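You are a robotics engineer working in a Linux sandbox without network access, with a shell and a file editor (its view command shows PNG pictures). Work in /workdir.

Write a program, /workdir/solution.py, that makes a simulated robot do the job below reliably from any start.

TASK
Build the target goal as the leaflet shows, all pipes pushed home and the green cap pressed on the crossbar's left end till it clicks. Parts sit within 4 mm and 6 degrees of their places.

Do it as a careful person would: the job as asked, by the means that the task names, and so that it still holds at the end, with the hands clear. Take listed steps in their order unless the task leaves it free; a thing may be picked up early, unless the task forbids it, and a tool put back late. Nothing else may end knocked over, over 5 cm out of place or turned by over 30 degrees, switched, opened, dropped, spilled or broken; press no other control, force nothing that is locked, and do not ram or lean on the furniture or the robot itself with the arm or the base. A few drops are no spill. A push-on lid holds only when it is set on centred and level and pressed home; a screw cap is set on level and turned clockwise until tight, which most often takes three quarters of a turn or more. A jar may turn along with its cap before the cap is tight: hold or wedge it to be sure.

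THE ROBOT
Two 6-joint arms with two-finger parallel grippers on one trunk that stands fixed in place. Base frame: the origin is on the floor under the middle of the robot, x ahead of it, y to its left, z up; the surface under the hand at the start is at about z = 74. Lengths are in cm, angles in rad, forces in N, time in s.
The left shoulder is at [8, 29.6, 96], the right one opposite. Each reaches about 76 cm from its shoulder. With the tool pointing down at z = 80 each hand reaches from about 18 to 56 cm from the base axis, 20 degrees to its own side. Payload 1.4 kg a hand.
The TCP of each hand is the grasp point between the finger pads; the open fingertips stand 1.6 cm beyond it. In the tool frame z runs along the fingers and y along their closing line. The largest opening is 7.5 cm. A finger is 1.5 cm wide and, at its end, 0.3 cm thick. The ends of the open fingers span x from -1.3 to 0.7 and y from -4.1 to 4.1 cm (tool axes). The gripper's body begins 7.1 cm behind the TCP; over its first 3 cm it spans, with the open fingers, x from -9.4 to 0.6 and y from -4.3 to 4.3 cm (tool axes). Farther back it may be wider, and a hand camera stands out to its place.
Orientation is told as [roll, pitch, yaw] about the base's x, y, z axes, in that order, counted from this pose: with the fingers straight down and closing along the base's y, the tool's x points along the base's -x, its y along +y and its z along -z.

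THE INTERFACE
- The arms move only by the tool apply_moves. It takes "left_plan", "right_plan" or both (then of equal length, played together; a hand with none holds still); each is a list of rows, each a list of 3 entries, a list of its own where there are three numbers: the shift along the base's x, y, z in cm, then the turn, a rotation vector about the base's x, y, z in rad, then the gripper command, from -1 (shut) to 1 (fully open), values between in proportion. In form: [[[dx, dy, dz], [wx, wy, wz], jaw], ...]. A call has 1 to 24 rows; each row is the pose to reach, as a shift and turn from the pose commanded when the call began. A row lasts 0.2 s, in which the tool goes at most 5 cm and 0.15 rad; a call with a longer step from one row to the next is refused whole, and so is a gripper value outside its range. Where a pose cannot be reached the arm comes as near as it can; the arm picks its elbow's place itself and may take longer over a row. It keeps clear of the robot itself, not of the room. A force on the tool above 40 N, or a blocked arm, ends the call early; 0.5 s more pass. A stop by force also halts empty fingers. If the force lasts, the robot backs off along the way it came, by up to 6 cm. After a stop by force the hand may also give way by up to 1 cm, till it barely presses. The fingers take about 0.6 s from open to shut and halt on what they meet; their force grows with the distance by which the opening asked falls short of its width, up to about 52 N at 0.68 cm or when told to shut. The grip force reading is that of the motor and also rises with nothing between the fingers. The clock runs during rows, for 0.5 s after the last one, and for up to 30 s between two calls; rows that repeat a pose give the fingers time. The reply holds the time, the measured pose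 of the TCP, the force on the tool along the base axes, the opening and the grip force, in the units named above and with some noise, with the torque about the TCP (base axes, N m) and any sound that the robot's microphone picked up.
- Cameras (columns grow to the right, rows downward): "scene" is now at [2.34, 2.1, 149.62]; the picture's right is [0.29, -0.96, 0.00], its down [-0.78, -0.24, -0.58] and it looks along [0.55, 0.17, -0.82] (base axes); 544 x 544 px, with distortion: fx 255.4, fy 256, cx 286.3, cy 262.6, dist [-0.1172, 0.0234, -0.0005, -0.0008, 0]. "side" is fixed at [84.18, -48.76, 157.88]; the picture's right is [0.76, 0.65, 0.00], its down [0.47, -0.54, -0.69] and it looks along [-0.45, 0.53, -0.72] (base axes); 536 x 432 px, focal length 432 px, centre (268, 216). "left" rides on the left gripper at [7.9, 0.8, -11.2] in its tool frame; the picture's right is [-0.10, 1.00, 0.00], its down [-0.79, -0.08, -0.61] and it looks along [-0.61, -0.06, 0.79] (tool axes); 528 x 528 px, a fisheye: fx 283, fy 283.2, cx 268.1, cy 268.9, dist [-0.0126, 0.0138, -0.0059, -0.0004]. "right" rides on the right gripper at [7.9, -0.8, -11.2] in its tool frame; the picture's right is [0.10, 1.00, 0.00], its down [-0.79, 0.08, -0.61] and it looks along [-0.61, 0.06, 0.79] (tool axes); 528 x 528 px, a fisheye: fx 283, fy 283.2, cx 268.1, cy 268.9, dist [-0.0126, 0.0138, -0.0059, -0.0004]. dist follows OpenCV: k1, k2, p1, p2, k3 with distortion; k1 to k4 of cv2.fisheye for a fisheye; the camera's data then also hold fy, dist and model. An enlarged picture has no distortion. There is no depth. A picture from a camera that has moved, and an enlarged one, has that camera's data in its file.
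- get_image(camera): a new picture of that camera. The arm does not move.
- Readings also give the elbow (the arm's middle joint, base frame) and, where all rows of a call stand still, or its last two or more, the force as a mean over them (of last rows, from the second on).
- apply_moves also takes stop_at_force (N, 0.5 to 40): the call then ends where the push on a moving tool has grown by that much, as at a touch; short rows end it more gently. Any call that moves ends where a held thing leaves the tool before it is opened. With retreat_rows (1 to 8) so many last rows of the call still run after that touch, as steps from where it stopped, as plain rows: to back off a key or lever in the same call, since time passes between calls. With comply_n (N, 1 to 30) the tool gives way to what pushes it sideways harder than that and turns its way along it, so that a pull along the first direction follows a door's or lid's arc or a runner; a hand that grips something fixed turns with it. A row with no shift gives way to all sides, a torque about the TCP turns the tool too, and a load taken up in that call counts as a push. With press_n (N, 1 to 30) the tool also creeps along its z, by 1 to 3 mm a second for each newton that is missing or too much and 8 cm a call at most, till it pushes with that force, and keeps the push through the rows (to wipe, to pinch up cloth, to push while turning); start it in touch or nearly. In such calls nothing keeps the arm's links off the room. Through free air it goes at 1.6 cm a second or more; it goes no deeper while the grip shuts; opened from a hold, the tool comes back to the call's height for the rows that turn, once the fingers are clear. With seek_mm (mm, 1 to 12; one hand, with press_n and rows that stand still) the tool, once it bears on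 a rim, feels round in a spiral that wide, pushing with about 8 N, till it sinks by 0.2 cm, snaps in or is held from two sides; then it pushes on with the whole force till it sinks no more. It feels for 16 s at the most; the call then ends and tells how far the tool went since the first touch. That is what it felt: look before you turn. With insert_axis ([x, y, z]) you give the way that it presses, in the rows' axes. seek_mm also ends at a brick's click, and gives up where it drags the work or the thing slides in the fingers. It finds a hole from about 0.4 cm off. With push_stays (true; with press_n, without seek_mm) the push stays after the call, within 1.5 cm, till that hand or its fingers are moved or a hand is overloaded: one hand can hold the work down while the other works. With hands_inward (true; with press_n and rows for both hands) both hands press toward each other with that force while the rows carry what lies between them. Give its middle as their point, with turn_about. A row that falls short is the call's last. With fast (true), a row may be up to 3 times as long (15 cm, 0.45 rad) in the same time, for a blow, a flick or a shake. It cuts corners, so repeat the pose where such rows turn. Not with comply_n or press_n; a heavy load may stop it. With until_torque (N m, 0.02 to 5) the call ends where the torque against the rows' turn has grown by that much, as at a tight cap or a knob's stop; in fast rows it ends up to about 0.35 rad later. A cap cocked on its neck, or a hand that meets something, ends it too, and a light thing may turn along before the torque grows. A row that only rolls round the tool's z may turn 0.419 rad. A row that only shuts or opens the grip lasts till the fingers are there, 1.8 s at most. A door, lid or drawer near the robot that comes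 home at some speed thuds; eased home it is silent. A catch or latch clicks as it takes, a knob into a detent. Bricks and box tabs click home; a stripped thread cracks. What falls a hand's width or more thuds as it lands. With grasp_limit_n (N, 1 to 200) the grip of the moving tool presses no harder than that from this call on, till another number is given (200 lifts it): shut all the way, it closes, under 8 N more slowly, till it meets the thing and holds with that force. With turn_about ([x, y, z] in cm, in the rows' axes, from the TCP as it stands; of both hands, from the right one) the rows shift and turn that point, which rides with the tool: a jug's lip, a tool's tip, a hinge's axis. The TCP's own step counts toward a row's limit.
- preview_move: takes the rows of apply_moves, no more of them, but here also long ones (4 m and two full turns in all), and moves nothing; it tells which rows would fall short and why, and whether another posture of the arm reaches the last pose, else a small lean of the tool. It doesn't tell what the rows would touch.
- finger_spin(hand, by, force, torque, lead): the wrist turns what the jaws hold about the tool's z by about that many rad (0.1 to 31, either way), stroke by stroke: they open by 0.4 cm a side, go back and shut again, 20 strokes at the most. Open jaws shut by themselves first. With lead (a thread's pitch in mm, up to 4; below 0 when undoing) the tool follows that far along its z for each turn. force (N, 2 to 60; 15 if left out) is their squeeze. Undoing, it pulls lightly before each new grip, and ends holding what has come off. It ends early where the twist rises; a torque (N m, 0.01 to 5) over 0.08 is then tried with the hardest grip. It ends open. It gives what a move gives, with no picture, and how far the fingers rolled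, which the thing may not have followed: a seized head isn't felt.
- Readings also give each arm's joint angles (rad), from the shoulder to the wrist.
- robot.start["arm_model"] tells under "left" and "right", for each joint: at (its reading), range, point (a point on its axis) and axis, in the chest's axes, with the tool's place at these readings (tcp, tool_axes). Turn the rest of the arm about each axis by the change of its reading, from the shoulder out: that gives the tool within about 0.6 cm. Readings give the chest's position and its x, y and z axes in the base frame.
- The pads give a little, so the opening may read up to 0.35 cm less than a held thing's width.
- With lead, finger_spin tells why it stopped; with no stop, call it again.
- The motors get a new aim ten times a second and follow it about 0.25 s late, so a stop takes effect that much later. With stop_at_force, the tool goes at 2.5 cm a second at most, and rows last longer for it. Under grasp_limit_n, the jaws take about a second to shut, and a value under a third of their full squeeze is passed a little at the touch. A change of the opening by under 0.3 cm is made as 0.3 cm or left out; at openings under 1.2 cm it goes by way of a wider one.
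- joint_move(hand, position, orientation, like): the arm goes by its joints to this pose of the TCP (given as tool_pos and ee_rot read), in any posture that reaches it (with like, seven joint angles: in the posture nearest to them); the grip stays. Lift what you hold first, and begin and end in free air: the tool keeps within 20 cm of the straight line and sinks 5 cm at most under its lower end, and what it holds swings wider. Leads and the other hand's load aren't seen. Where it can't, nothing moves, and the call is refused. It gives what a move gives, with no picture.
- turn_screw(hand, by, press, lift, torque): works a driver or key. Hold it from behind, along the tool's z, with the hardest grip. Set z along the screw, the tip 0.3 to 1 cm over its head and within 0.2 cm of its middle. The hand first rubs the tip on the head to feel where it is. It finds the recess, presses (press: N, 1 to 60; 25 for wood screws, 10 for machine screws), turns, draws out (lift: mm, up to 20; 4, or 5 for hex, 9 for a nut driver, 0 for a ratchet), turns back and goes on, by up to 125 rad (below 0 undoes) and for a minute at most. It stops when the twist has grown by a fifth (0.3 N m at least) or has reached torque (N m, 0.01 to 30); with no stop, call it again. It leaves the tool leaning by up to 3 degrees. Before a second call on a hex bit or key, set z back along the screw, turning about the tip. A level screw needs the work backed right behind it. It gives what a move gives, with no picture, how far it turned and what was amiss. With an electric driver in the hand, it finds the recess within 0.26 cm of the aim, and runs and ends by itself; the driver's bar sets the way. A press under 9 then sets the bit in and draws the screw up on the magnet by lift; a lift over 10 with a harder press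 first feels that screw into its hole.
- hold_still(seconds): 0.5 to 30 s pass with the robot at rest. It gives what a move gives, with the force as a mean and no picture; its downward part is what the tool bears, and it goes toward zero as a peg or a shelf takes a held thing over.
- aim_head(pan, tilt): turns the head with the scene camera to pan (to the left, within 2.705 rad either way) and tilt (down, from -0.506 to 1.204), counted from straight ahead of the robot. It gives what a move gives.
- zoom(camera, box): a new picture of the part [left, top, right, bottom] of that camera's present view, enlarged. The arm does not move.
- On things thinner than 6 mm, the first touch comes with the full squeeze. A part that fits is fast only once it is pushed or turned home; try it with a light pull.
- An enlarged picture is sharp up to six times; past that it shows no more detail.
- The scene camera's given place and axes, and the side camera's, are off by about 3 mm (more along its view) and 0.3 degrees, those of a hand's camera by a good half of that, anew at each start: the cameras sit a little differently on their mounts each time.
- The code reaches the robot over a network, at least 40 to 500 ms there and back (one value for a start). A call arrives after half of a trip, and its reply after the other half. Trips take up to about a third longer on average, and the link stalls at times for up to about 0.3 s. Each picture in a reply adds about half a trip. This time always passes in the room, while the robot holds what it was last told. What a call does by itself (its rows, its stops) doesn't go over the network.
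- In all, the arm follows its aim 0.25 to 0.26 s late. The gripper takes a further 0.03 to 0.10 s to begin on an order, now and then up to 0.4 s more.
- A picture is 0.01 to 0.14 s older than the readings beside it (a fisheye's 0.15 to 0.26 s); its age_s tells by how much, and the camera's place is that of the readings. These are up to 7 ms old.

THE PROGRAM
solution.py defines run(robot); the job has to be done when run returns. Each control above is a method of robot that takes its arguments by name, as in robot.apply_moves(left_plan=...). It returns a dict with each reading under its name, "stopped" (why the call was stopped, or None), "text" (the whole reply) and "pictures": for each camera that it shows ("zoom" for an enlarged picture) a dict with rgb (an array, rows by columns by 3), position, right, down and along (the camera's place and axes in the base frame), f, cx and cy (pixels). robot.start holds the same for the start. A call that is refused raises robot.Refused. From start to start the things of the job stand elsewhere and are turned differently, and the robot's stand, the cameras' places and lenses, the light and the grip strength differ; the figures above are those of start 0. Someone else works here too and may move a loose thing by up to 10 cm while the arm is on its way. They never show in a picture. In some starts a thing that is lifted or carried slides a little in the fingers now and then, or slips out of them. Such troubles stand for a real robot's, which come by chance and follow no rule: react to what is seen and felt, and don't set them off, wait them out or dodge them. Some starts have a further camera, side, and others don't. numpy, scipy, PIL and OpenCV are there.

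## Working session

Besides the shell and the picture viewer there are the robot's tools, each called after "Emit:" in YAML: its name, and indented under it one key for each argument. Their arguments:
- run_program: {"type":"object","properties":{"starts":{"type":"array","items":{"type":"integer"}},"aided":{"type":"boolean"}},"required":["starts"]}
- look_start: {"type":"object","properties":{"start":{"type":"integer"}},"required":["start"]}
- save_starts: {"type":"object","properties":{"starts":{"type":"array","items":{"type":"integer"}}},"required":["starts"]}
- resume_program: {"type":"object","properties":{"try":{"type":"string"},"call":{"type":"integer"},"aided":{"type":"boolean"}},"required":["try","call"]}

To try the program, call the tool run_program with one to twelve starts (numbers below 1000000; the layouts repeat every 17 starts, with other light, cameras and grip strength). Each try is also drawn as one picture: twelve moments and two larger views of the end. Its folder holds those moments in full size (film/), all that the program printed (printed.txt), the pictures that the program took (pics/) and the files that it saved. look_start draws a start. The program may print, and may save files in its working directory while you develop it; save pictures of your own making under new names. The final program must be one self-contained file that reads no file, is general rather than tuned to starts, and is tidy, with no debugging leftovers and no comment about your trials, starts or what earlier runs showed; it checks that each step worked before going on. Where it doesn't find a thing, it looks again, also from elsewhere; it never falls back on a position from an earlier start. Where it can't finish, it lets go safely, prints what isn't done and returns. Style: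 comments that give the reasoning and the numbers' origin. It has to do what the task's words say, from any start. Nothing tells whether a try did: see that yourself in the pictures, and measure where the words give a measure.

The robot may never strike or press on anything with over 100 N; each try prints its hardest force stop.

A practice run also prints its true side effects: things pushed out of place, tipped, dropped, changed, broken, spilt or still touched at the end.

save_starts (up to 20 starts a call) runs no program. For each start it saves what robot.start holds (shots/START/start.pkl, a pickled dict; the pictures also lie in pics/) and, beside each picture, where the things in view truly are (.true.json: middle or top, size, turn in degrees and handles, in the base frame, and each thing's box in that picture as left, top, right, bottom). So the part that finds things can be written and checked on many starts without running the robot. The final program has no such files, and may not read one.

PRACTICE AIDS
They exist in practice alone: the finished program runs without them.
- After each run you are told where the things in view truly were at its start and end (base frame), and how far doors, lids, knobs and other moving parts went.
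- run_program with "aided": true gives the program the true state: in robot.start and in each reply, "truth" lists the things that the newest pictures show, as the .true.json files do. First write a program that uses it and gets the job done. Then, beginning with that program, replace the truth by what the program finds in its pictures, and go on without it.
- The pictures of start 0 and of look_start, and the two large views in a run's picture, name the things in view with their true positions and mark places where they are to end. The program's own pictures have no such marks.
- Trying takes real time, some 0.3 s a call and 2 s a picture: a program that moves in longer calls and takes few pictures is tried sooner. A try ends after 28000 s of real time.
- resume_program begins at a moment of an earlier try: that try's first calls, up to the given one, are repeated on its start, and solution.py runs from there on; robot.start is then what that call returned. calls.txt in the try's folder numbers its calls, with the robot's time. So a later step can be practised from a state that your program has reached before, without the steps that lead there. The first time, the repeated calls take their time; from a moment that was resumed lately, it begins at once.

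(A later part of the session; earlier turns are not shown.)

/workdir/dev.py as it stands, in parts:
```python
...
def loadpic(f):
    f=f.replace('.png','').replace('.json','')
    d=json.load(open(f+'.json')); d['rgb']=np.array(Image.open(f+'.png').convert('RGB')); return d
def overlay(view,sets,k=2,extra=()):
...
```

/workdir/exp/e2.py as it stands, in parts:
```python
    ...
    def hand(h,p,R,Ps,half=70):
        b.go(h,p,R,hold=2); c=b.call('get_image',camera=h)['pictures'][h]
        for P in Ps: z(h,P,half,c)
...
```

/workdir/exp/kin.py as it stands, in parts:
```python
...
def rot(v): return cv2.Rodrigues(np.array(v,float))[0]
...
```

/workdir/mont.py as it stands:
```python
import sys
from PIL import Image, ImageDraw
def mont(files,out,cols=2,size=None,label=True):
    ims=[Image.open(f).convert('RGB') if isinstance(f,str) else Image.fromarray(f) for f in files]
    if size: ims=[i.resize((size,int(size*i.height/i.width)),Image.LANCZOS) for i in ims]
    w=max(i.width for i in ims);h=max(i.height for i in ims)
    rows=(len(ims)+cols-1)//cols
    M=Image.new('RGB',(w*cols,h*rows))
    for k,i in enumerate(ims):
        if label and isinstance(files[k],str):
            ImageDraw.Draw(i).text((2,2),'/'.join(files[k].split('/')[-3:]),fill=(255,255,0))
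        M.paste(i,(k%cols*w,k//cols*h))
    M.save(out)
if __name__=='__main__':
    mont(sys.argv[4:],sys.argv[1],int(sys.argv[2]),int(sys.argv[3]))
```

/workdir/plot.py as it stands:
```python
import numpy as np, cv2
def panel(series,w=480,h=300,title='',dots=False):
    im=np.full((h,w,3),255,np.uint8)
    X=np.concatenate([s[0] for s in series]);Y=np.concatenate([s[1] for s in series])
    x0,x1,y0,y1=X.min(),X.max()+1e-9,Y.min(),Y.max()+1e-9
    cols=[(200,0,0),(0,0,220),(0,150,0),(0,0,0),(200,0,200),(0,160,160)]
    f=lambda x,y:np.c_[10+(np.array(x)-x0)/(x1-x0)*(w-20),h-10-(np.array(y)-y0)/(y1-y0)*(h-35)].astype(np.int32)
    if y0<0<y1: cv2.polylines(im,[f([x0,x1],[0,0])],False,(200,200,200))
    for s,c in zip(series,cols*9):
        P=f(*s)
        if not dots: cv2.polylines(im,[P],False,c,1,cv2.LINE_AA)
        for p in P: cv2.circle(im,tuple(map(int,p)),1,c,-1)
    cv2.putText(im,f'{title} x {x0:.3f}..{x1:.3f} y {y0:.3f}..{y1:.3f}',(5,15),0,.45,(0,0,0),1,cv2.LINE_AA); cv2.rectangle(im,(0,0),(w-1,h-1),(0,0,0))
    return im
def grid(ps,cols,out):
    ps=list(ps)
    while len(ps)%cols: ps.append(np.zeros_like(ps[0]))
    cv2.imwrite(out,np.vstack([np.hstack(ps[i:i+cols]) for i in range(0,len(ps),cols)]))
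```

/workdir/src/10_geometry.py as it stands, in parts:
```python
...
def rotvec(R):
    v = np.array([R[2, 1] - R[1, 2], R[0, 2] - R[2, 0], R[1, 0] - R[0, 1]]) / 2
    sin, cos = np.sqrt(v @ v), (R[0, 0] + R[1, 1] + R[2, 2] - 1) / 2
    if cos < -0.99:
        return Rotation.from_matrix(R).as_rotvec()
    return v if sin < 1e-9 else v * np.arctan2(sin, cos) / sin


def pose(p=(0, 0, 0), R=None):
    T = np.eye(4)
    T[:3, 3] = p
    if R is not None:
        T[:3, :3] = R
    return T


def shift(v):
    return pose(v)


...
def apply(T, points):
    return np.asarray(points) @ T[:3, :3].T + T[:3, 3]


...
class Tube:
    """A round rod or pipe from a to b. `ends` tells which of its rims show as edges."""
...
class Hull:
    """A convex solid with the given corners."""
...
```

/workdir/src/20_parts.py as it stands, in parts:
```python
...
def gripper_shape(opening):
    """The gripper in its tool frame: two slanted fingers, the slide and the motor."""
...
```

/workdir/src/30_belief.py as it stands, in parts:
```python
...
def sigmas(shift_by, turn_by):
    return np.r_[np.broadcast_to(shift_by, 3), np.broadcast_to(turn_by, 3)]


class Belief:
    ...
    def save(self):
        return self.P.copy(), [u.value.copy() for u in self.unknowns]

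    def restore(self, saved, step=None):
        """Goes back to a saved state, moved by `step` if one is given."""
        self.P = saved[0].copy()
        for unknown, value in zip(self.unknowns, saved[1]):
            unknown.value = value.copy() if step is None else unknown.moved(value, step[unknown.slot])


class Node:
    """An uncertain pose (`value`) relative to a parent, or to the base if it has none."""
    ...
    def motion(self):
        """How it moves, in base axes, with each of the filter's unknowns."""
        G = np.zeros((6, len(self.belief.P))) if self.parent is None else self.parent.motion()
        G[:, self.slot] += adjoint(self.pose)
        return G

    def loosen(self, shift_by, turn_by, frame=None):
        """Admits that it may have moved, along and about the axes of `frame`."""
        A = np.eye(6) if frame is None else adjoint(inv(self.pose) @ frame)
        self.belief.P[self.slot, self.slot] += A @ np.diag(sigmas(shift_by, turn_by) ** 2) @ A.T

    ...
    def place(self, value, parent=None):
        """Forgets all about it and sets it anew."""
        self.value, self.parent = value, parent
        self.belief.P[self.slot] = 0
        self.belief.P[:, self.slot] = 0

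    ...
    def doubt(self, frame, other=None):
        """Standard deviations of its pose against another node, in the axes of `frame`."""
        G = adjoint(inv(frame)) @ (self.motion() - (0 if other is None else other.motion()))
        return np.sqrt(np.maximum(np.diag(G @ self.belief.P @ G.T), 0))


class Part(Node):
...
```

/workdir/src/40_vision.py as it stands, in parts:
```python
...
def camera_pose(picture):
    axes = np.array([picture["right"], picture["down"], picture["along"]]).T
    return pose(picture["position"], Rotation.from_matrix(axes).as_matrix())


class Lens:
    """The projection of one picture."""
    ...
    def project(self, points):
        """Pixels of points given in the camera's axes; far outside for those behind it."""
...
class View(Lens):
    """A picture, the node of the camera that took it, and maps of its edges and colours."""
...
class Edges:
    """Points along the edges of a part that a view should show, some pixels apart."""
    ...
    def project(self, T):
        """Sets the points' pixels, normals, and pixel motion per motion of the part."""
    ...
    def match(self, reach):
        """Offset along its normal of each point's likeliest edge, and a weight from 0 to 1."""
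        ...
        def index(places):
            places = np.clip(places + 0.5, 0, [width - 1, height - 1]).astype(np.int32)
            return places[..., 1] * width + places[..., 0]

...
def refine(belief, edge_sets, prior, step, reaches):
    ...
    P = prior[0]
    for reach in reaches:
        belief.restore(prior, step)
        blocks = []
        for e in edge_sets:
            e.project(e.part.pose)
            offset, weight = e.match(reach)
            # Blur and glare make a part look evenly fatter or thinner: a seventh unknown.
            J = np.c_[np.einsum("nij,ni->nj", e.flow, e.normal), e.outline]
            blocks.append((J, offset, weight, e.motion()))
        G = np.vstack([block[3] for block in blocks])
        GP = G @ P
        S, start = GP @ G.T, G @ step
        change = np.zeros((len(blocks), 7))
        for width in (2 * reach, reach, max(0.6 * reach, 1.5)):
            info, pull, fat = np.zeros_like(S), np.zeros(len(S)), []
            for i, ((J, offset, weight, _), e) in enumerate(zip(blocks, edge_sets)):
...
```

View /workdir/tmp/a.png

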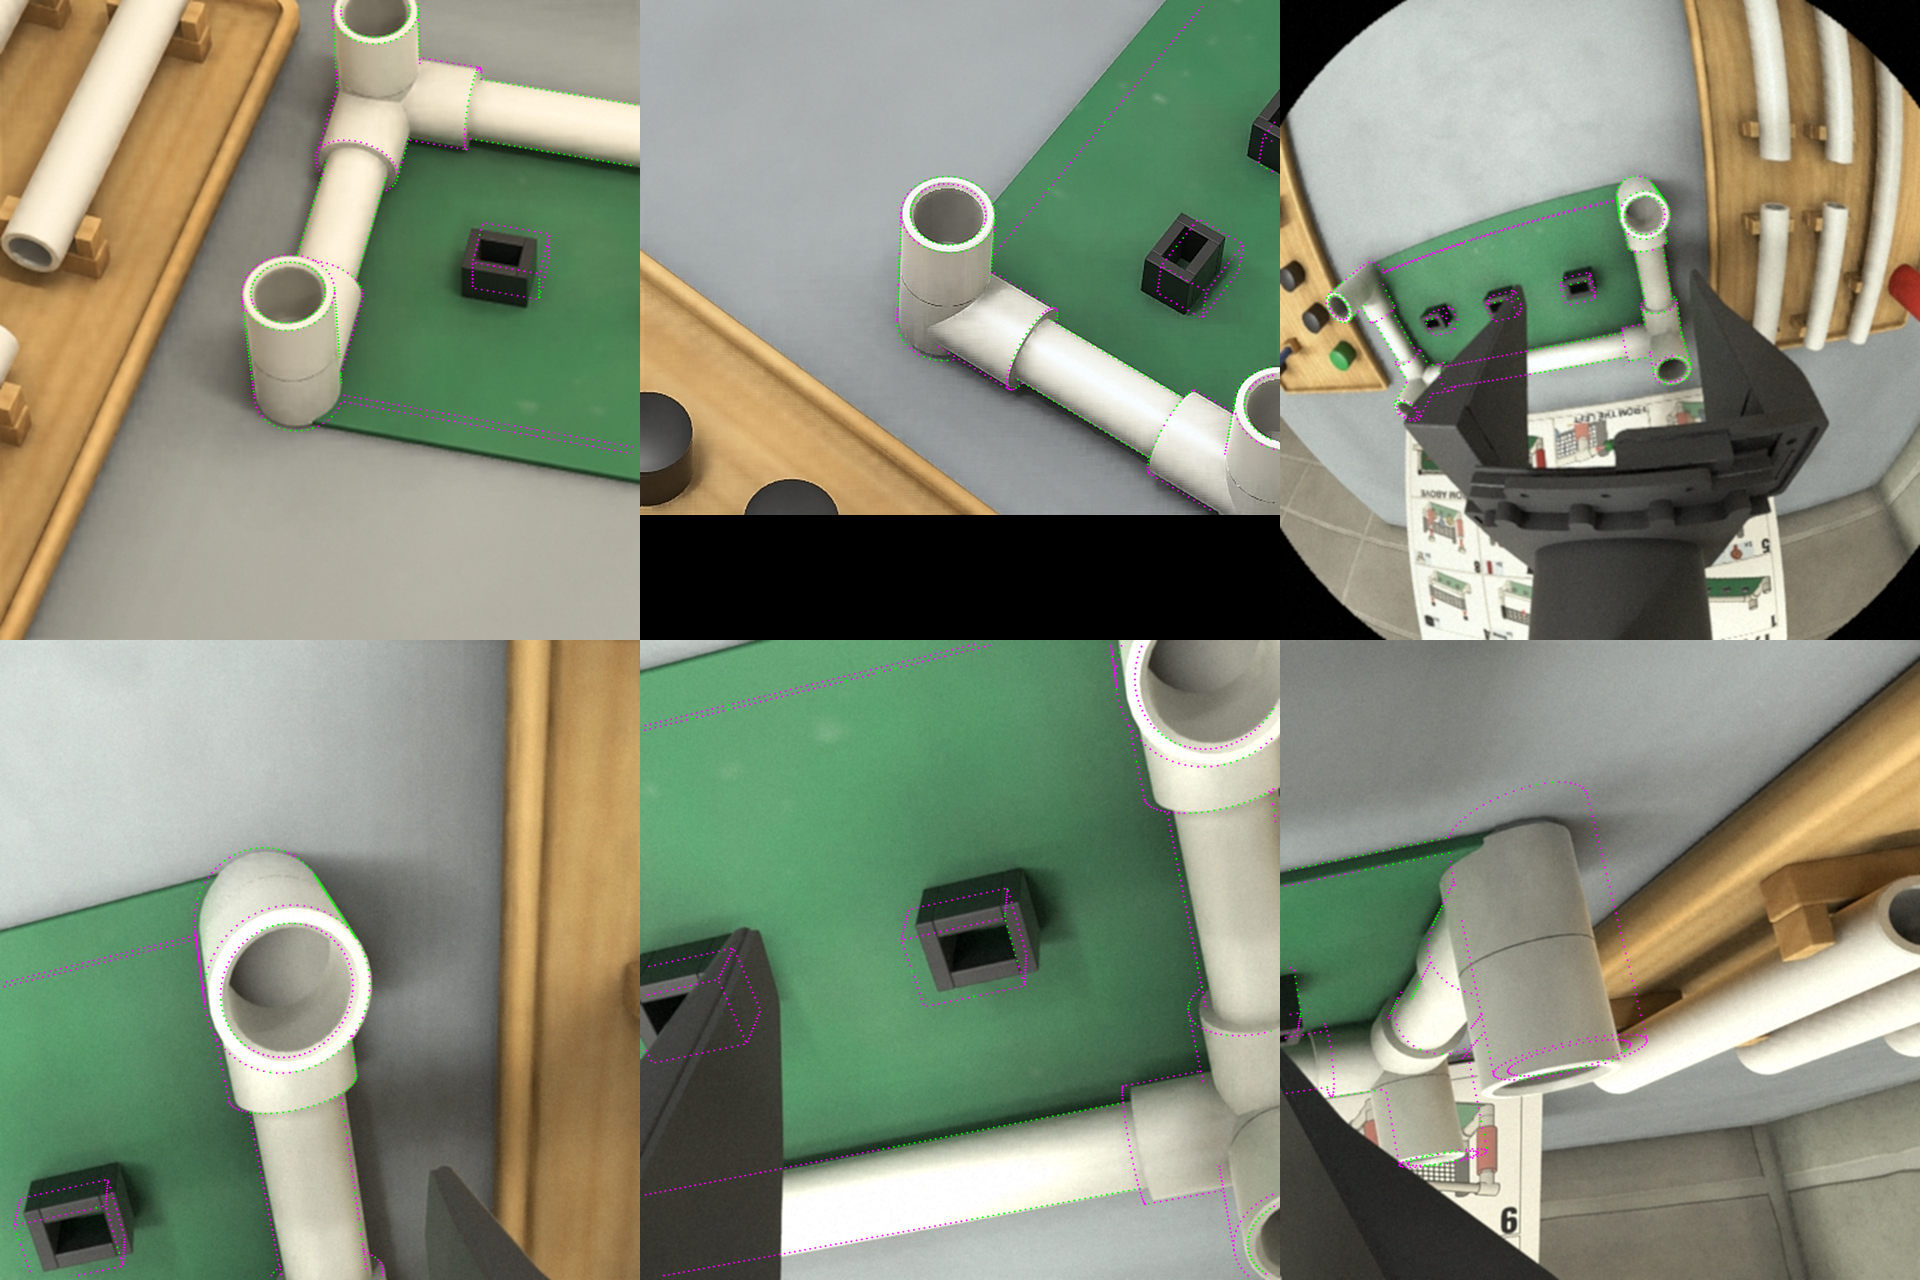

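```bash
cd /workdir; cat > dimfit.py <<'E'
import sys; sys.path.insert(0,'/workdir')
from dev import *
from scipy.spatial import cKDTree
def dimfit(B,items,prm,blockers,reaches=(8,6,5,4,3,2.5,2,2),sig=.3):
    """items: list of (part, shapefn, views)"""
    keys=list(prm); prior=B.save(); n=len(B.P); step=np.zeros(n); p0=np.array([prm[k] for k in keys])
    for reach in reaches:
        rows=[];r=[];W=[]
        for part,fn,views in items: part.solids=fn(prm)
        for part,fn,views in items:
            class Rec(dict):
                used=set()
                def __getitem__(s,k): s.used.add(k); return dict.__getitem__(s,k)
            rec=Rec(prm); base=fn(rec); alts={k:fn({**prm,k:prm[k]+1e-4}) for k in rec.used}
            for v in views:
                part.solids=base; e=Edges(v,part,blockers(v,part))
                if len(e)<5: continue
                off,w=e.match(reach); J=np.zeros((len(e),n+len(keys))); Jn=np.einsum('nij,ni->nj',e.flow,e.normal); J[:,:n]=Jn@e.motion()
                for k,s in alts.items():
                    part.solids=s; e2=Edges(v,part); d,i=cKDTree(e2.points).query(e.points)
                    J[:,n+keys.index(k)]=np.sum((e2.points[i]-e.points)*Jn[:,:3],1)*1e4*(d<1e-3)
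                part.solids=base
                rows.append(J);r.append(off);W.append(w)
        J=np.vstack(rows);r=np.concatenate(r);W=np.concatenate(W)
        P=np.zeros((n+len(keys),)*2);P[:n,:n]=prior[0];P[n:,n:]=np.eye(len(keys))*sig**2
        cur=np.r_[step,np.array([prm[k] for k in keys])-p0]; d=np.zeros(len(cur))
        for it in range(4):
            w=W/(1+((r-J@d)/(reach/3))**2); H=J.T@(J*w[:,None]); G=np.linalg.inv(np.eye(len(P))+H@P)
            d=P@G@(J.T@(w*r)+H@cur)-cur
        cur+=d; step=cur[:n]; B.restore(prior,step)
        for k,v in zip(keys,p0+cur[n:]): prm[k]=v
    sd=np.sqrt(np.diag(P@G))[n:]
    for part,fn,views in items: part.solids=fn(prm)
    print('  '.join(f'{k}={prm[k]:.3f}({s:.3f})' for k,s in zip(keys,sd)),'med',np.median(np.abs(r[W>0])))
E
cat > tmp/dim.py <<'E'
import sys; sys.path.insert(0,'/workdir')
from dimfit import *
rng=np.random.default_rng(0)
prm=dict(w=12.5,d=6.,h=1.44,stub=3.35,px=7.,pt=.3,pipe=1.065,fit=1.44,bore=1.14,top=5.87,sx=-.5,sp=7.,sa=.85,sb=1.15,st=2.,ia=.47,ib=.77,
  pb=.8,long=17.,short=13.,col=2.,colr=1.44,bar=33.6,capr=1.44,caph=1.95,gcapr=1.44,gcaph=1.95,padr=2.,padb=1.27,padh=11.,tr=1.44,ta=3.9,th=2.2,tR=1.5,tb=1.22,nw=12.5,nh=8.,nr=1.5,nb=1.27,nt=.3,nrail=.8,nrail0=.8,disc=2.7,dt=.4,sw=.7,stt=.4,t1=7.7,t2=11.7)
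def fr(p):
    w,d,h,stub,PIPE,FITTING=[p[k] for k in('w','d','h','stub','pipe','fit')]
    solids = [box((-p['px'], d), (-w, w), (0, p['pt']), "green"),
              Tube((d, stub - w, h), (d, w - stub, h), PIPE, "white", ends=(False, False))]
    for side in (1, -1):
        y = side * w
        solids += [Tube((stub - d, y, h), (d - stub, y, h), PIPE, "white", ends=(False, False)),
                   Tube((d, y, h), (d, y - side * stub, h), FITTING, "white", ends=(False, True))]
        for x in (d, -d):
            end = x - np.sign(x) * stub
            solids += [Tube((x, y, 0), (x, y, p['top']), FITTING, "white", p['bore']),
                       Tube((x, y, 0.1), (x, y, 2.9), FITTING - 0.1),
                       Tube((x, y, h), (end, y, h), FITTING, "white", ends=(False, True))]
    for y in (p['sp'], 0, -p['sp']):
        solids.append(box((p['sx'] - p['sa'], p['sx'] + p['sa']), (y - p['sb'], y + p['sb']),(p['pt'], p['st']), "black"))
        solids.append(box((p['sx'] - p['ia'], p['sx'] + p['ia']), (y - p['ib'], y + p['ib']),(p['pt'], p['st']), "black"))
    return solids
d='runs/004_start0/pics/'
B=Belief(); items=[]
def add(name,fn,T,s,a):
    F=Part(B,name,fn(prm)); F.place(T); F.loosen(s,a); items.append((F,fn,V)); return F
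V=[];ims=[]
F=add('frame',fr,pose((54.4,10.5,74),rot(Z*5*DEG)),(.03,.03,.001),(1e-4,1e-4,.3*DEG))
s=(.03,.03,.005);a=(1e-3,1e-3,.3*DEG)
for y in(37.6,32.1):
    add('l',lambda p:[Tube((0,0,-p['long']/2),(0,0,p['long']/2),p['pipe'],'white',p['pb'])],pose((36.3,y,76.88),rot(Y*90*DEG)),.03,.005)
    add('s',lambda p:[Tube((0,0,-p['short']/2),(0,0,p['short']/2),p['pipe'],'white',p['pb'])],pose((54.8,y,76.88),rot(Y*90*DEG)),.03,.005)
add('bar',lambda p:[Tube((0,0,-p['bar']/2),(0,0,p['bar']/2-p['col']),p['pipe'],'white',p['pb'],(1,0)),Tube((0,0,p['bar']/2-p['col']),(0,0,p['bar']/2),p['colr'],'white')],pose((44.8,43.1,76.88),rot(-Y*90*DEG)),.05,.005)
for P in [(46.3,-13,74.6),(51.7,-12.4,74.6)]: add('cap',lambda p:[Tube((0,0,0),(0,0,p['caph']),p['capr'],'black')],pose(P),s,a)
add('gcap',lambda p:[Tube((0,0,0),(0,0,p['gcaph']),p['gcapr'],'green')],pose((57.3,-11.5,74.6)),(.6,.6,.005),a)
for P in [(35.1,54.7,74),(56.9,49.9,74.6)]: add('pad',lambda p:[Tube((0,0,0),(0,0,p['padh']),p['padr'],'red',p['padb'])],pose(P),s,a)
for x in(31.8,39.3): add('tee',lambda p:[Tube((0,0,0),(0,0,2.8),p['tr'],'white',1.14,(1,0)),Tube((0,-p['th'],p['ta']),(0,p['th'],p['ta']),p['tR'],'white',p['tb'])],pose((x,-13,74.6)),s,a)
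add('net',lambda p:[Tube((0,y,0),(0,y,p['nh']),p['nr'],'black',p['nb']) for y in(p['nw'],-p['nw'])]+[box((-p['nt'],p['nt']),(-11.05,11.05),zs,'black') for zs in((0,p['nrail0']),(p['nh']-p['nrail'],p['nh']))],pose((44.8,-28.5,74.6),rot(Z*90*DEG)),s,a)
for c,x,k in(('orange',34.8,'t1'),('yellow',44.8,'t1'),('blue',54.8,'t2')):
    add(c,lambda p,c=c,k=k:[Tube((-p['dt'],0,p[k]-p['disc']),(p['dt'],0,p[k]-p['disc']),p['disc'],c),box((-p['stt'],p['stt']),(-p['sw'],p['sw']),(1.3,p[k]-5.2),c)],pose((x,-21.5,74.6)),s,(.005,.005,.005))
blk=lambda v,part:[(p.pose,p.solids,.02) for p,_,_ in items if p is not part]+([(v.camera.pose@v.tool,gripper_shape(7.5),.4)] if v.tool is not None else [])
st=pickle.load(open('shots/0/start.pkl','rb'))
def tool(h):
    m=st['arm_model'][h]; return inv(camera_pose(st['pictures'][h]))@pose(np.array(m['tcp'])+96*Z,np.array(m['tool_axes']).T)
for names,sg,tl in [([5,2,3,4]+list(range(6,15)),sigmas(.3,.3*DEG),None),([19,16,17,18]+list(range(20,29)),sigmas(.3,.3*DEG),None),([31],sigmas(1,3*DEG),'left'),([33,34,35,36],sigmas(1,3*DEG),'left'),([39,40,41,42],sigmas(.7,2*DEG),'left'),([49,50,51],sigmas(.7,2*DEG),'right')]:
    cam=None
    for n in names:
        p=loadpic(glob.glob(d+f'{n:03d}*.png')[0])
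        if cam is None: cam=Node(B,camera_pose(p),sg); T0=cam.value.copy(); P0=B.P.copy()
        v=View(p,cam); v.n=n; v.tool=tool(tl) if tl else None; t=time.time(); s=fit(B,v,[i[0] for i in items],blk,rng,0); D=inv(T0)@cam.value
        V.append(v)
    print(n,s,round(time.time()-t,2),D[:3,3],rotvec(D[:3,:3])/DEG); B.P=P0
dimfit(B,items,prm,blk)
for p,_,_ in items: print(p.name,p.pose[:3,3],end=';')
mont([overlay(v,[Edges(v,p,blk(v,p)) for p,_,_ in items],extra=[(v.camera.pose@v.tool,gripper_shape(7.5))] if v.tool is not None else []) for v in V if v.n in(20,24,25,33,35,41)],'tmp/a.png',3,640)
E
python3 tmp/dim.py
```

```text
14 0.9769030829100102 0.1 [ 0.146 -0.936 -0.554] [-0.517  0.183  0.002]
28 0.7869975860534898 0.1 [-1.048  0.431  0.717] [ 0.233  0.507 -0.386]
31 0.7266505004492176 0.36 [ 0.211 -0.174 -0.289] [-1.492 -0.726  2.977]
36 0.15678184631253222 0.15 [ 0.219 -0.325 -0.082] [-1.988 -0.645  2.853]
42 0.4091754494730316 0.16 [ 0.069  0.034 -0.567] [-1.473 -1.073  2.304]
51 0.6667593734589297 0.15 [-0.86   1.155  0.215] [3.493 0.295 0.092]
w=12.494(0.003)  d=5.993(0.002)  h=1.397(0.004)  stub=3.400(0.003)  px=7.186(0.003)  pt=0.345(0.003)  pipe=1.065(0.001)  fit=1.415(0.001)  bore=1.198(0.002)  top=5.860(0.004)  sx=-0.495(0.002)  sp=6.800(0.003)  sa=0.830(0.002)  sb=1.132(0.002)  st=2.150(0.004)  ia=0.436(0.003)  ib=0.738(0.004)  pb=0.776(0.004)  long=16.953(0.008)  short=12.948(0.007)  col=2.356(0.017)  colr=1.427(0.007)  bar=33.664(0.019)  capr=1.417(0.002)  caph=1.981(0.006)  gcapr=1.418(0.003)  gcaph=2.019(0.009)  padr=1.989(0.002)  padb=1.345(0.007)  padh=10.944(0.010)  tr=1.429(0.004)  ta=3.872(0.008)  th=2.188(0.002)  tR=1.477(0.002)  tb=1.293(0.007)  nw=12.483(0.005)  nh=8.028(0.006)  nr=1.460(0.002)  nb=1.296(0.003)  nt=0.262(0.001)  nrail=0.825(0.007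)  nrail0=0.804(0.006)  disc=2.606(0.002)  dt=0.399(0.001)  sw=0.701(0.003)  stt=0.394(0.003)  t1=7.590(0.007)  t2=11.579(0.009) med 0.24993421998164567
frame [54.406 10.482 74.   ];l [36.312 37.553 76.825];s [54.805 37.557 76.811];l [36.312 32.049 76.829];s [54.802 32.047 76.824];bar [44.721 43.049 76.823];cap [ 46.299 -12.978  74.608];cap [ 51.693 -12.378  74.605];gcap [ 56.99  -11.275  74.602];pad [35.092 54.739 74.   ];pad [56.9   49.899 74.599];tee [ 31.818 -12.978  74.602];tee [ 39.308 -12.981  74.598];net [ 44.797 -28.482  74.598];orange [ 34.818 -21.481  74.599];yellow [ 44.796 -21.465  74.594];blue [ 54.772 -21.464  74.598];
```

View /workdir/tmp/a.png

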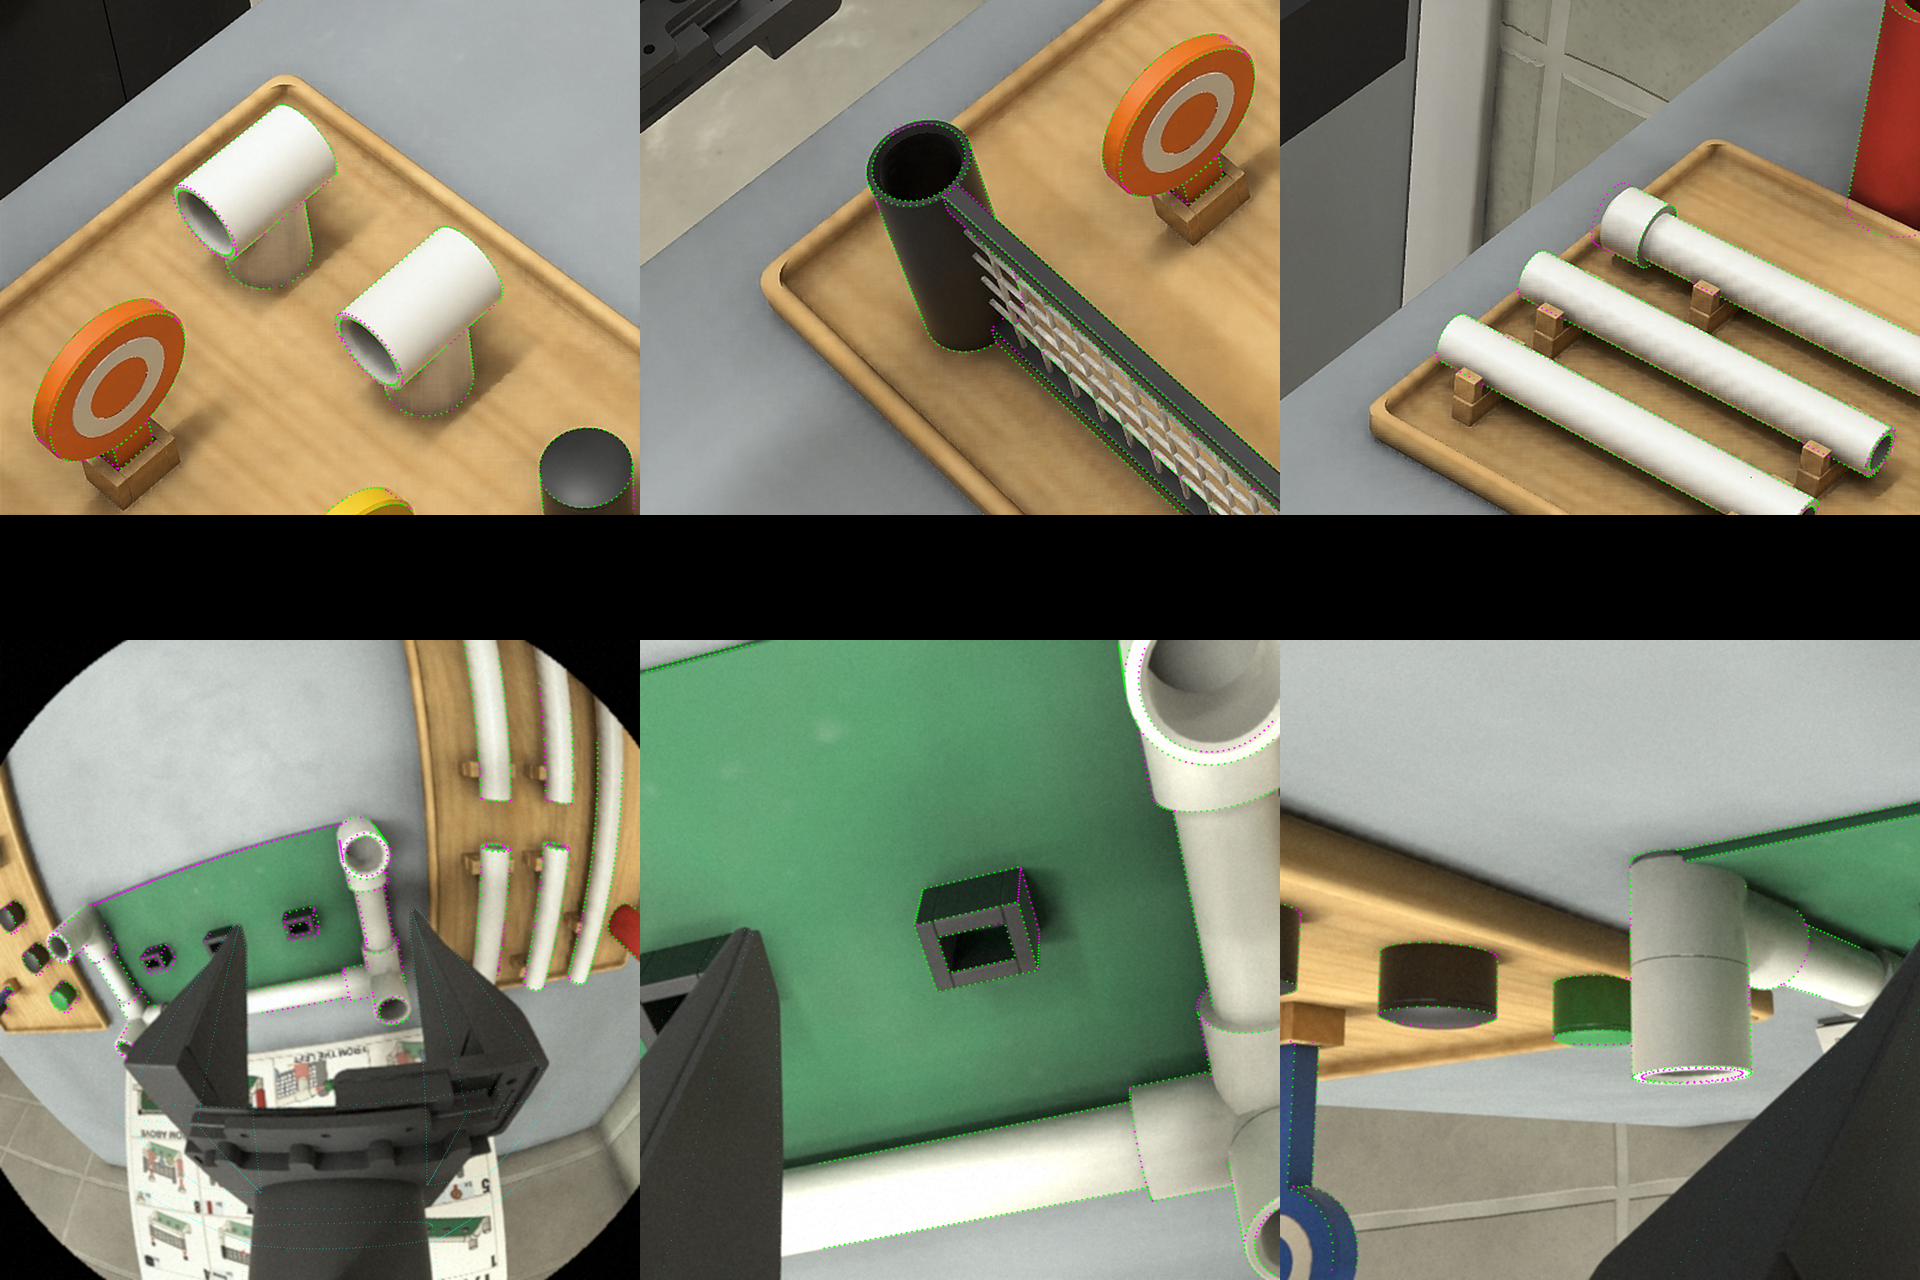

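```bash
cd /workdir; cat > src/20_parts.py <<'E'
# ======================================================================================
# The kit. Sizes are measured from enlarged pictures. Each part has its origin in the
# middle of its underside as it is fitted, with z up, y to the left and x to the back.
# ======================================================================================

TABLE = 74.0                 # height of the table top, from the robot's description
TRAY = 74.6                  # floor of the two trays
CRADLE = 76.83               # axis of a pipe on its cradles
PIPE, PIPE_BORE = 1.065, 0.78         # radii of half-inch pipe
FITTING, FITTING_BORE = 1.415, 1.18   # radii of sockets, caps and the tees' stems
HALF_WIDTH, HALF_DEPTH = 12.5, 6.0    # from the frame's middle to its four sockets
SOCKET_TOP, SOCKET_FLOOR = 5.86, 2.87
PLATE = 0.35                 # top of the frame's green plate
SLOT_X, SLOT_PITCH, SLOT_TOP = -0.5, 6.8, 2.15
SHORT, LONG = 12.97, 16.97   # lengths of the pipes
BAR_SHAFT, BAR = 31.3, 33.25  # the crossbar up to its collar, and with it
CAP_HEIGHT, CAP_DEPTH = 2.0, 1.8
NET_HEIGHT, PAD_HEIGHT = 8.0, 10.97
TEE_AXIS, TEE_HALF, TEE_DEPTH = 3.88, 2.19, 2.4
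DISC = 2.6                   # radius of a target
TARGET_HEIGHT = {"yellow": 7.6, "blue": 11.6, "orange": 7.6}   # leaflet, left to right


def frame_shape():
    w, d, h, stub = HALF_WIDTH, HALF_DEPTH, FITTING, 3.4
    solids = [box((-7.2, d), (-w, w), (0, PLATE), "green"),
              Tube((d, stub - w, h), (d, w - stub, h), PIPE, "white", ends=(False, False))]
    for side in (1, -1):
        y = side * w
        solids += [Tube((stub - d, y, h), (d - stub, y, h), PIPE, "white", ends=(False, False)),
                   Tube((d, y, h), (d, y - side * stub, h), FITTING, "white", ends=(False, True))]
        for x in (d, -d):
            end = x - np.sign(x) * stub
            solids += [Tube((x, y, 0), (x, y, SOCKET_TOP), FITTING, "white", FITTING_BORE),
                       Tube((x, y, 0.1), (x, y, SOCKET_FLOOR), FITTING - 0.1),
                       Tube((x, y, h), (end, y, h), FITTING, "white", ends=(False, True))]
    for y in (SLOT_PITCH, 0, -SLOT_PITCH):
        for dx, dy in ((0.83, 1.13), (0.44, 0.74)):      # the block, and the slot in it
            solids.append(box((SLOT_X - dx, SLOT_X + dx), (y - dy, y + dy), (PLATE, SLOT_TOP), "black"))
    return solids


def pipe_shape(length):
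    return [Tube((0, 0, 0), (0, 0, length), PIPE, "white", PIPE_BORE)]


def bar_shape():
    """The crossbar runs along its z from the free end to the collar."""
    return [Tube((0, 0, 0), (0, 0, BAR_SHAFT), PIPE, "white", PIPE_BORE, (True, False)),
            Tube((0, 0, BAR_SHAFT), (0, 0, BAR), FITTING, "white")]


def cap_shape(colour):
    """The low dome on top has no edge of its own, so the model ends at the shoulder."""
    return [Tube((0, 0, 0), (0, 0, CAP_HEIGHT), FITTING, colour)]


def pad_shape():
    return [Tube((0, 0, 0), (0, 0, PAD_HEIGHT), 1.99, "red", 1.33)]


def tee_shape():
    return [Tube((0, 0, 0), (0, 0, TEE_AXIS - 1.1), FITTING, "white", FITTING_BORE, (True, False)),
            Tube((0, -TEE_HALF, TEE_AXIS), (0, TEE_HALF, TEE_AXIS), 1.47, "white", 1.28)]


def net_shape():
    rail = (1.42 - HALF_WIDTH, HALF_WIDTH - 1.42)
    sleeves = [Tube((0, y, 0), (0, y, NET_HEIGHT), 1.46, "black", 1.29) for y in (HALF_WIDTH, -HALF_WIDTH)]
    rails = [box((-0.25, 0.25), rail, zs, "black") for zs in ((0, 0.8), (NET_HEIGHT - 0.8, NET_HEIGHT))]
    return sleeves + rails


def target_shape(colour):
    middle = TARGET_HEIGHT[colour] - DISC
    return [Tube((-0.4, 0, middle), (0.4, 0, middle), DISC, colour),
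            box((-0.4, 0.4), (-0.7, 0.7), (0, middle - DISC + 0.12), colour)]


def gripper_shape(opening):
    """The gripper in its tool frame: the slide, the motor and two slanted fingers."""
    solids = [box((-9.4, 0.6), (-4.3, 4.3), (-9.3, -7.1)),
              Tube((-4.4, 0, -9.3), (-4.4, 0, -19.5), 3.0)]
    finger = [(0.7, 0, 1.5), (0.7, 0.3, 1.5), (-0.4, 0, 1.6), (-0.4, 0.3, 1.6), (0.1, 0.8, -0.6),
              (-1.5, 0, -5.8), (-1.5, 3.3, -5.8), (-1.5, 0, -7.1), (-1.5, 3.3, -7.1),
              (-7.4, 0, -5.8), (-7.4, 3.3, -5.8), (-7.4, 0, -7.1), (-7.4, 3.3, -7.1)]
    for side in (1, -1):
        solids.append(Hull([(x, side * (opening / 2 + y), z) for x, y, z in finger]))
    return solids


E
cat > tmp/tri.py <<'E'
import sys; sys.path.insert(0,'/workdir')
from dev import *
from scipy.optimize import least_squares
st=pickle.load(open('shots/10/start.pkl','rb'))
def tool(h):
    m=st['arm_model'][h]; return inv(camera_pose(st['pictures'][h]))@pose(np.array(m['tcp'])+96*Z,np.array(m['tool_axes']).T)
L=Lens(st['pictures']['right']);T=tool('right')
log=pickle.load(open('runs/005_start10/log.pkl','rb'))
print(sorted({(l[1][h+'_plan'][-1][2],l[2][h+'_opening']) for l in log if l[0]=='apply_moves' for h in('left','right') if h+'_plan' in l[1]}))
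w=[l[2]['right_opening'] for l in log if l[0]=='apply_moves'][-1]
for s,a,b in[(-1,(176,207),(219,210)),(-1,(72,320),(138,316)),(-1,(168,322),(213,328)),(1,(305,217),(264,213)),(1,(393,322),(339,326))]:
    r=least_squares(lambda p:np.r_[L.project(apply(T,p+s*Y*3.75))-np.array(a)*1.1,L.project(apply(T,p+s*Y*w/2))-np.array(b)*1.1],[0,0,0.]);print(r.x,r.fun)
E
python3 tmp/tri.py
cat > tmp/hand.py <<'E'
import sys; sys.path.insert(0,'/workdir')
from dev import *
rng=np.random.default_rng(0)
def from_truth(B,truth):
    out=[]
    for t in truth:
        n=t['name'];c=np.array(t['centre']);R=rot(Z*(t['yaw']+90)*DEG)
        sh={'goal frame':frame_shape(),'long pipe':pipe_shape(LONG),'short pipe':pipe_shape(SHORT),'post pad':pad_shape(),'tee fitting':tee_shape(),'slip cap':cap_shape('black'),'net panel':net_shape(),'crossbar':bar_shape()}.get(n) or target_shape(n.split()[0])
        if t['tilt']>45: R=R@rot(-Y*90*DEG); T=pose(c,R)@shift(-Z*t['size'][2]/2)
        else: T=pose((c[0],c[1],t['foot_top_z'][0]),R)
        p=Part(B,n,sh);p.place(T);p.loosen((.03,.03,.02),(.001,.001,.3*DEG),shift(c));out.append(p)
    return out
if __name__=='__main__':
  for run in sys.argv[1:]:
    log=pickle.load(open(run+'/log.pkl','rb')); st=log[0][2]
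    files=[f for f in sorted(glob.glob(run+'/pics/*.png')) if '/000_' not in f]
    B=Belief(); parts=from_truth(B,st['truth'])
    def tool(h):
        m=st['arm_model'][h]; return inv(camera_pose(st['pictures'][h]))@pose(np.array(m['tcp'])+96*Z,Rotation.from_matrix(np.array(m['tool_axes']).T).as_matrix())
    H=Node(B,np.eye(4),np.zeros(6)); C=Node(B,np.eye(4),np.zeros(6),H); res=[];k=0;ims=[]
    for l in log[1:]:
        if 'clock' in l[2]: last=l[2]
        if not l[2]['pictures']: continue
        f=files[k];k+=1;h=l[1]['camera']
        if l[0]!='get_image' or h not in('left','right'): continue
        p=loadpic(f); Tr=camera_pose(p)@tool(h); H.place(Tr.copy()); H.loosen(.5,2*DEG); C.value=inv(tool(h))
        v=View(p,C); g=gripper_shape(last[h+'_opening'])
        blk=lambda v,part:[(q.pose,q.solids,.02) for q in parts if q is not part]+[(H.pose,g,.3)]
        s=fit(B,v,parts,blk,rng,0); D=inv(Tr)@H.value; q=np.array(last[h+'_joint angles'])[[0,1,3,4,5,6]]
        if s is None: continue
        print(f[-13:-4],'%.2f'%s,q,H.value[:3,3]-Tr[:3,3],rotvec(D[:3,:3])/DEG) if run.endswith('10') and k%2 else 0
        res.append((h,q,Tr,H.value.copy(),s,H.doubt(H.pose)))
        if k%12==0: ims.append(overlay(v,[Edges(v,p,blk(v,p)) for p in parts],extra=[(H.pose,g)]))
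    pickle.dump((st,res),open(run+'/hand.pkl','wb'))
  mont(ims[:3],'tmp/a.png',3,640)
E
python3 tmp/hand.py runs/005_start10 runs/005_start8
```

```text
[(np.float64(-1.0), 0.0), (np.float64(-0.5), 1.87), (np.float64(-0.5), 1.9), (-0.4, 2.21), (np.float64(0.0), 3.71), (np.float64(0.0), 3.81), (np.float64(1.0), 7.45), (np.float64(1.0), 7.48), (1, 7.51)]
[ 0.031 -0.347  2.109] [-0.002  0.029  0.002 -0.029]
[ 0.55  -2.587 -6.61 ] [ 1.901 -8.827 -1.239  8.235]
[-4.613 -0.165 -3.009] [-0.101  0.853  0.067 -0.846]
[-0.073  0.203  2.374] [-0.002  0.017  0.002 -0.017]
[ 0.349  2.538 -6.049] [ 0.058  0.818 -0.018 -0.744]
/382_left 0.78 [0.658 0.311 1.808 0.447 1.99  0.531] [-0.102 -0.164  0.268] [ 0.139 -1.683  0.498]
/386_left 0.79 [0.66  0.311 1.806 0.424 1.993 0.532] [-0.105 -0.155  0.287] [ 0.136 -1.656  0.478]
/390_left 0.77 [0.627 0.494 1.567 0.494 1.834 0.262] [-0.16  -0.412  0.166] [-0.053 -1.709  0.91 ]
/394_left 0.62 [ 0.3    0.176  2.374 -0.361  0.848 -0.311] [-0.07  -0.362  0.345] [-0.876 -0.925  1.833]
/399_left 0.74 [ 0.756  0.471  2.093 -0.567  1.723  0.075] [-0.355 -0.299  0.441] [-0.285 -1.504  1.142]
/403_left 0.78 [0.766 0.679 1.375 0.405 1.812 0.243] [-0.181 -0.376  0.165] [-0.126 -1.746  0.911]
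/407_left 0.73 [ 0.623  0.539  1.33   0.578  1.234 -0.194] [-0.143 -0.45   0.084] [-0.932 -1.297  1.458]
/411_left 0.78 [0.508 0.92  0.876 1.377 1.414 0.48 ] [ 0.015 -0.258 -0.463] [-0.053 -1.931  1.332]
/415_left 0.76 [0.503 0.88  0.906 1.354 1.414 0.482] [ 0.128 -0.039 -0.414] [ 0.058 -2.045  1.031]
/420_left 0.73 [ 0.572  0.524  1.532  0.515  1.241 -0.297] [-0.131 -0.447 -0.044] [-1.188 -1.121  1.507]
/424_left 0.76 [0.532 0.972 0.49  1.506 1.587 0.049] [ 0.113 -0.478 -0.075] [-0.693 -2.422  0.921]
/428_left 0.71 [0.812 0.463 1.545 0.559 1.782 0.25 ] [-0.247 -0.473  0.054] [-0.184 -1.553  1.027]
/432_left 0.78 [0.562 0.716 0.997 1.401 1.569 0.307] [ 0.025 -0.303 -0.266] [-0.323 -2.117  1.025]
/437_left 0.86 [0.902 0.632 1.613 0.03  2.435 0.55 ] [-0.292 -0.116  0.258] [ 0.104 -1.469  0.217]
/441_left 0.68 [ 0.649 -0.051  2.435 -0.354  1.747  0.105] [-0.249 -0.12   0.53 ] [-0.3   -1.602  1.02 ]
/445_left 0.68 [ 0.649 -0.084  2.464 -0.354  1.754  0.106] [-0.217 -0.091  0.553] [-0.311 -1.73   0.982]
451_right 0.76 [0.483 0.065 2.189 0.227 1.754 0.009] [ 0.032 -0.312 -0.469] [-0.845  1.582 -4.366]
455_right 0.76 [0.494 0.089 2.159 0.227 1.775 0.033] [-0.013 -0.123 -0.514] [-0.867  1.55  -4.527]
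459_right 0.74 [ 0.326 -0.175  2.754 -0.524  1.506 -0.019] [ 0.1   -0.007 -0.673] [-0.846  1.475 -4.158]
463_right 0.75 [ 0.164  0.068  2.239 -0.07   0.855 -0.412] [ 0.092  0.111 -0.598] [-1.103  0.928 -3.121]
467_right 0.77 [ 0.377  0.883  0.757  1.52   1.4   -0.546] [ 0.162 -0.151 -0.138] [-1.076  0.744 -3.785]
471_right 0.75 [ 0.368  0.508  1.396  0.932  1.511 -0.435] [-0.018 -0.303 -0.429] [-1.302  0.968 -3.9  ]
476_right 0.75 [ 0.143 -0.031  2.061  0.478  1.216 -0.319] [-0.021  0.016 -0.512] [-1.088  1.061 -3.645]
480_right 0.78 [ 0.26   0.44   1.702  0.67   1.408 -0.255] [-0.069  0.008 -0.264] [-1.14   1.114 -3.937]
484_right 0.76 [ 0.26   0.449  1.684  0.674  1.415 -0.255] [-0.075 -0.016 -0.271] [-1.005  1.033 -3.95 ]
488_right 0.75 [ 0.473  0.394  1.728  0.62   1.574 -0.456] [-0.166 -0.044 -0.565] [-0.472  1.007 -4.418]
492_right 0.77 [0.414 0.571 1.285 1.216 1.546 0.475] [-0.002 -0.334 -0.198] [ 0.002  1.342 -3.847]
497_right 0.72 [ 0.325  0.569  1.401  1.248  1.464 -0.377] [ 0.164 -0.28  -0.233] [-0.876  0.544 -3.827]
501_right 0.78 [0.452 0.784 1.023 1.265 1.461 0.234] [ 0.068 -0.358 -0.217] [-0.274  1.321 -3.807]
505_right 0.74 [0.442 0.604 1.422 1.075 1.58  0.087] [ 0.086 -0.302 -0.192] [-0.768  1.039 -3.879]
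509_right 0.74 [ 0.368  0.065  1.892  0.764  1.587 -0.291] [ 0.008 -0.092 -0.362] [-1.02   1.106 -4.207]
513_right 0.74 [ 0.368  0.084  1.876  0.766  1.587 -0.291] [ 0.012 -0.102 -0.397] [-1.064  1.155 -4.214]
521_right 0.79 [ 0.185 -0.026  2.569 -0.925  0.747 -0.045] [ 0.323 -0.092 -0.551] [-0.436  1.133 -3.403]
/525_left 0.64 [ 0.215  0.007  1.827  0.841  0.726 -0.942] [ 0.066 -0.258 -0.052] [-1.426 -0.306  1.858]
```

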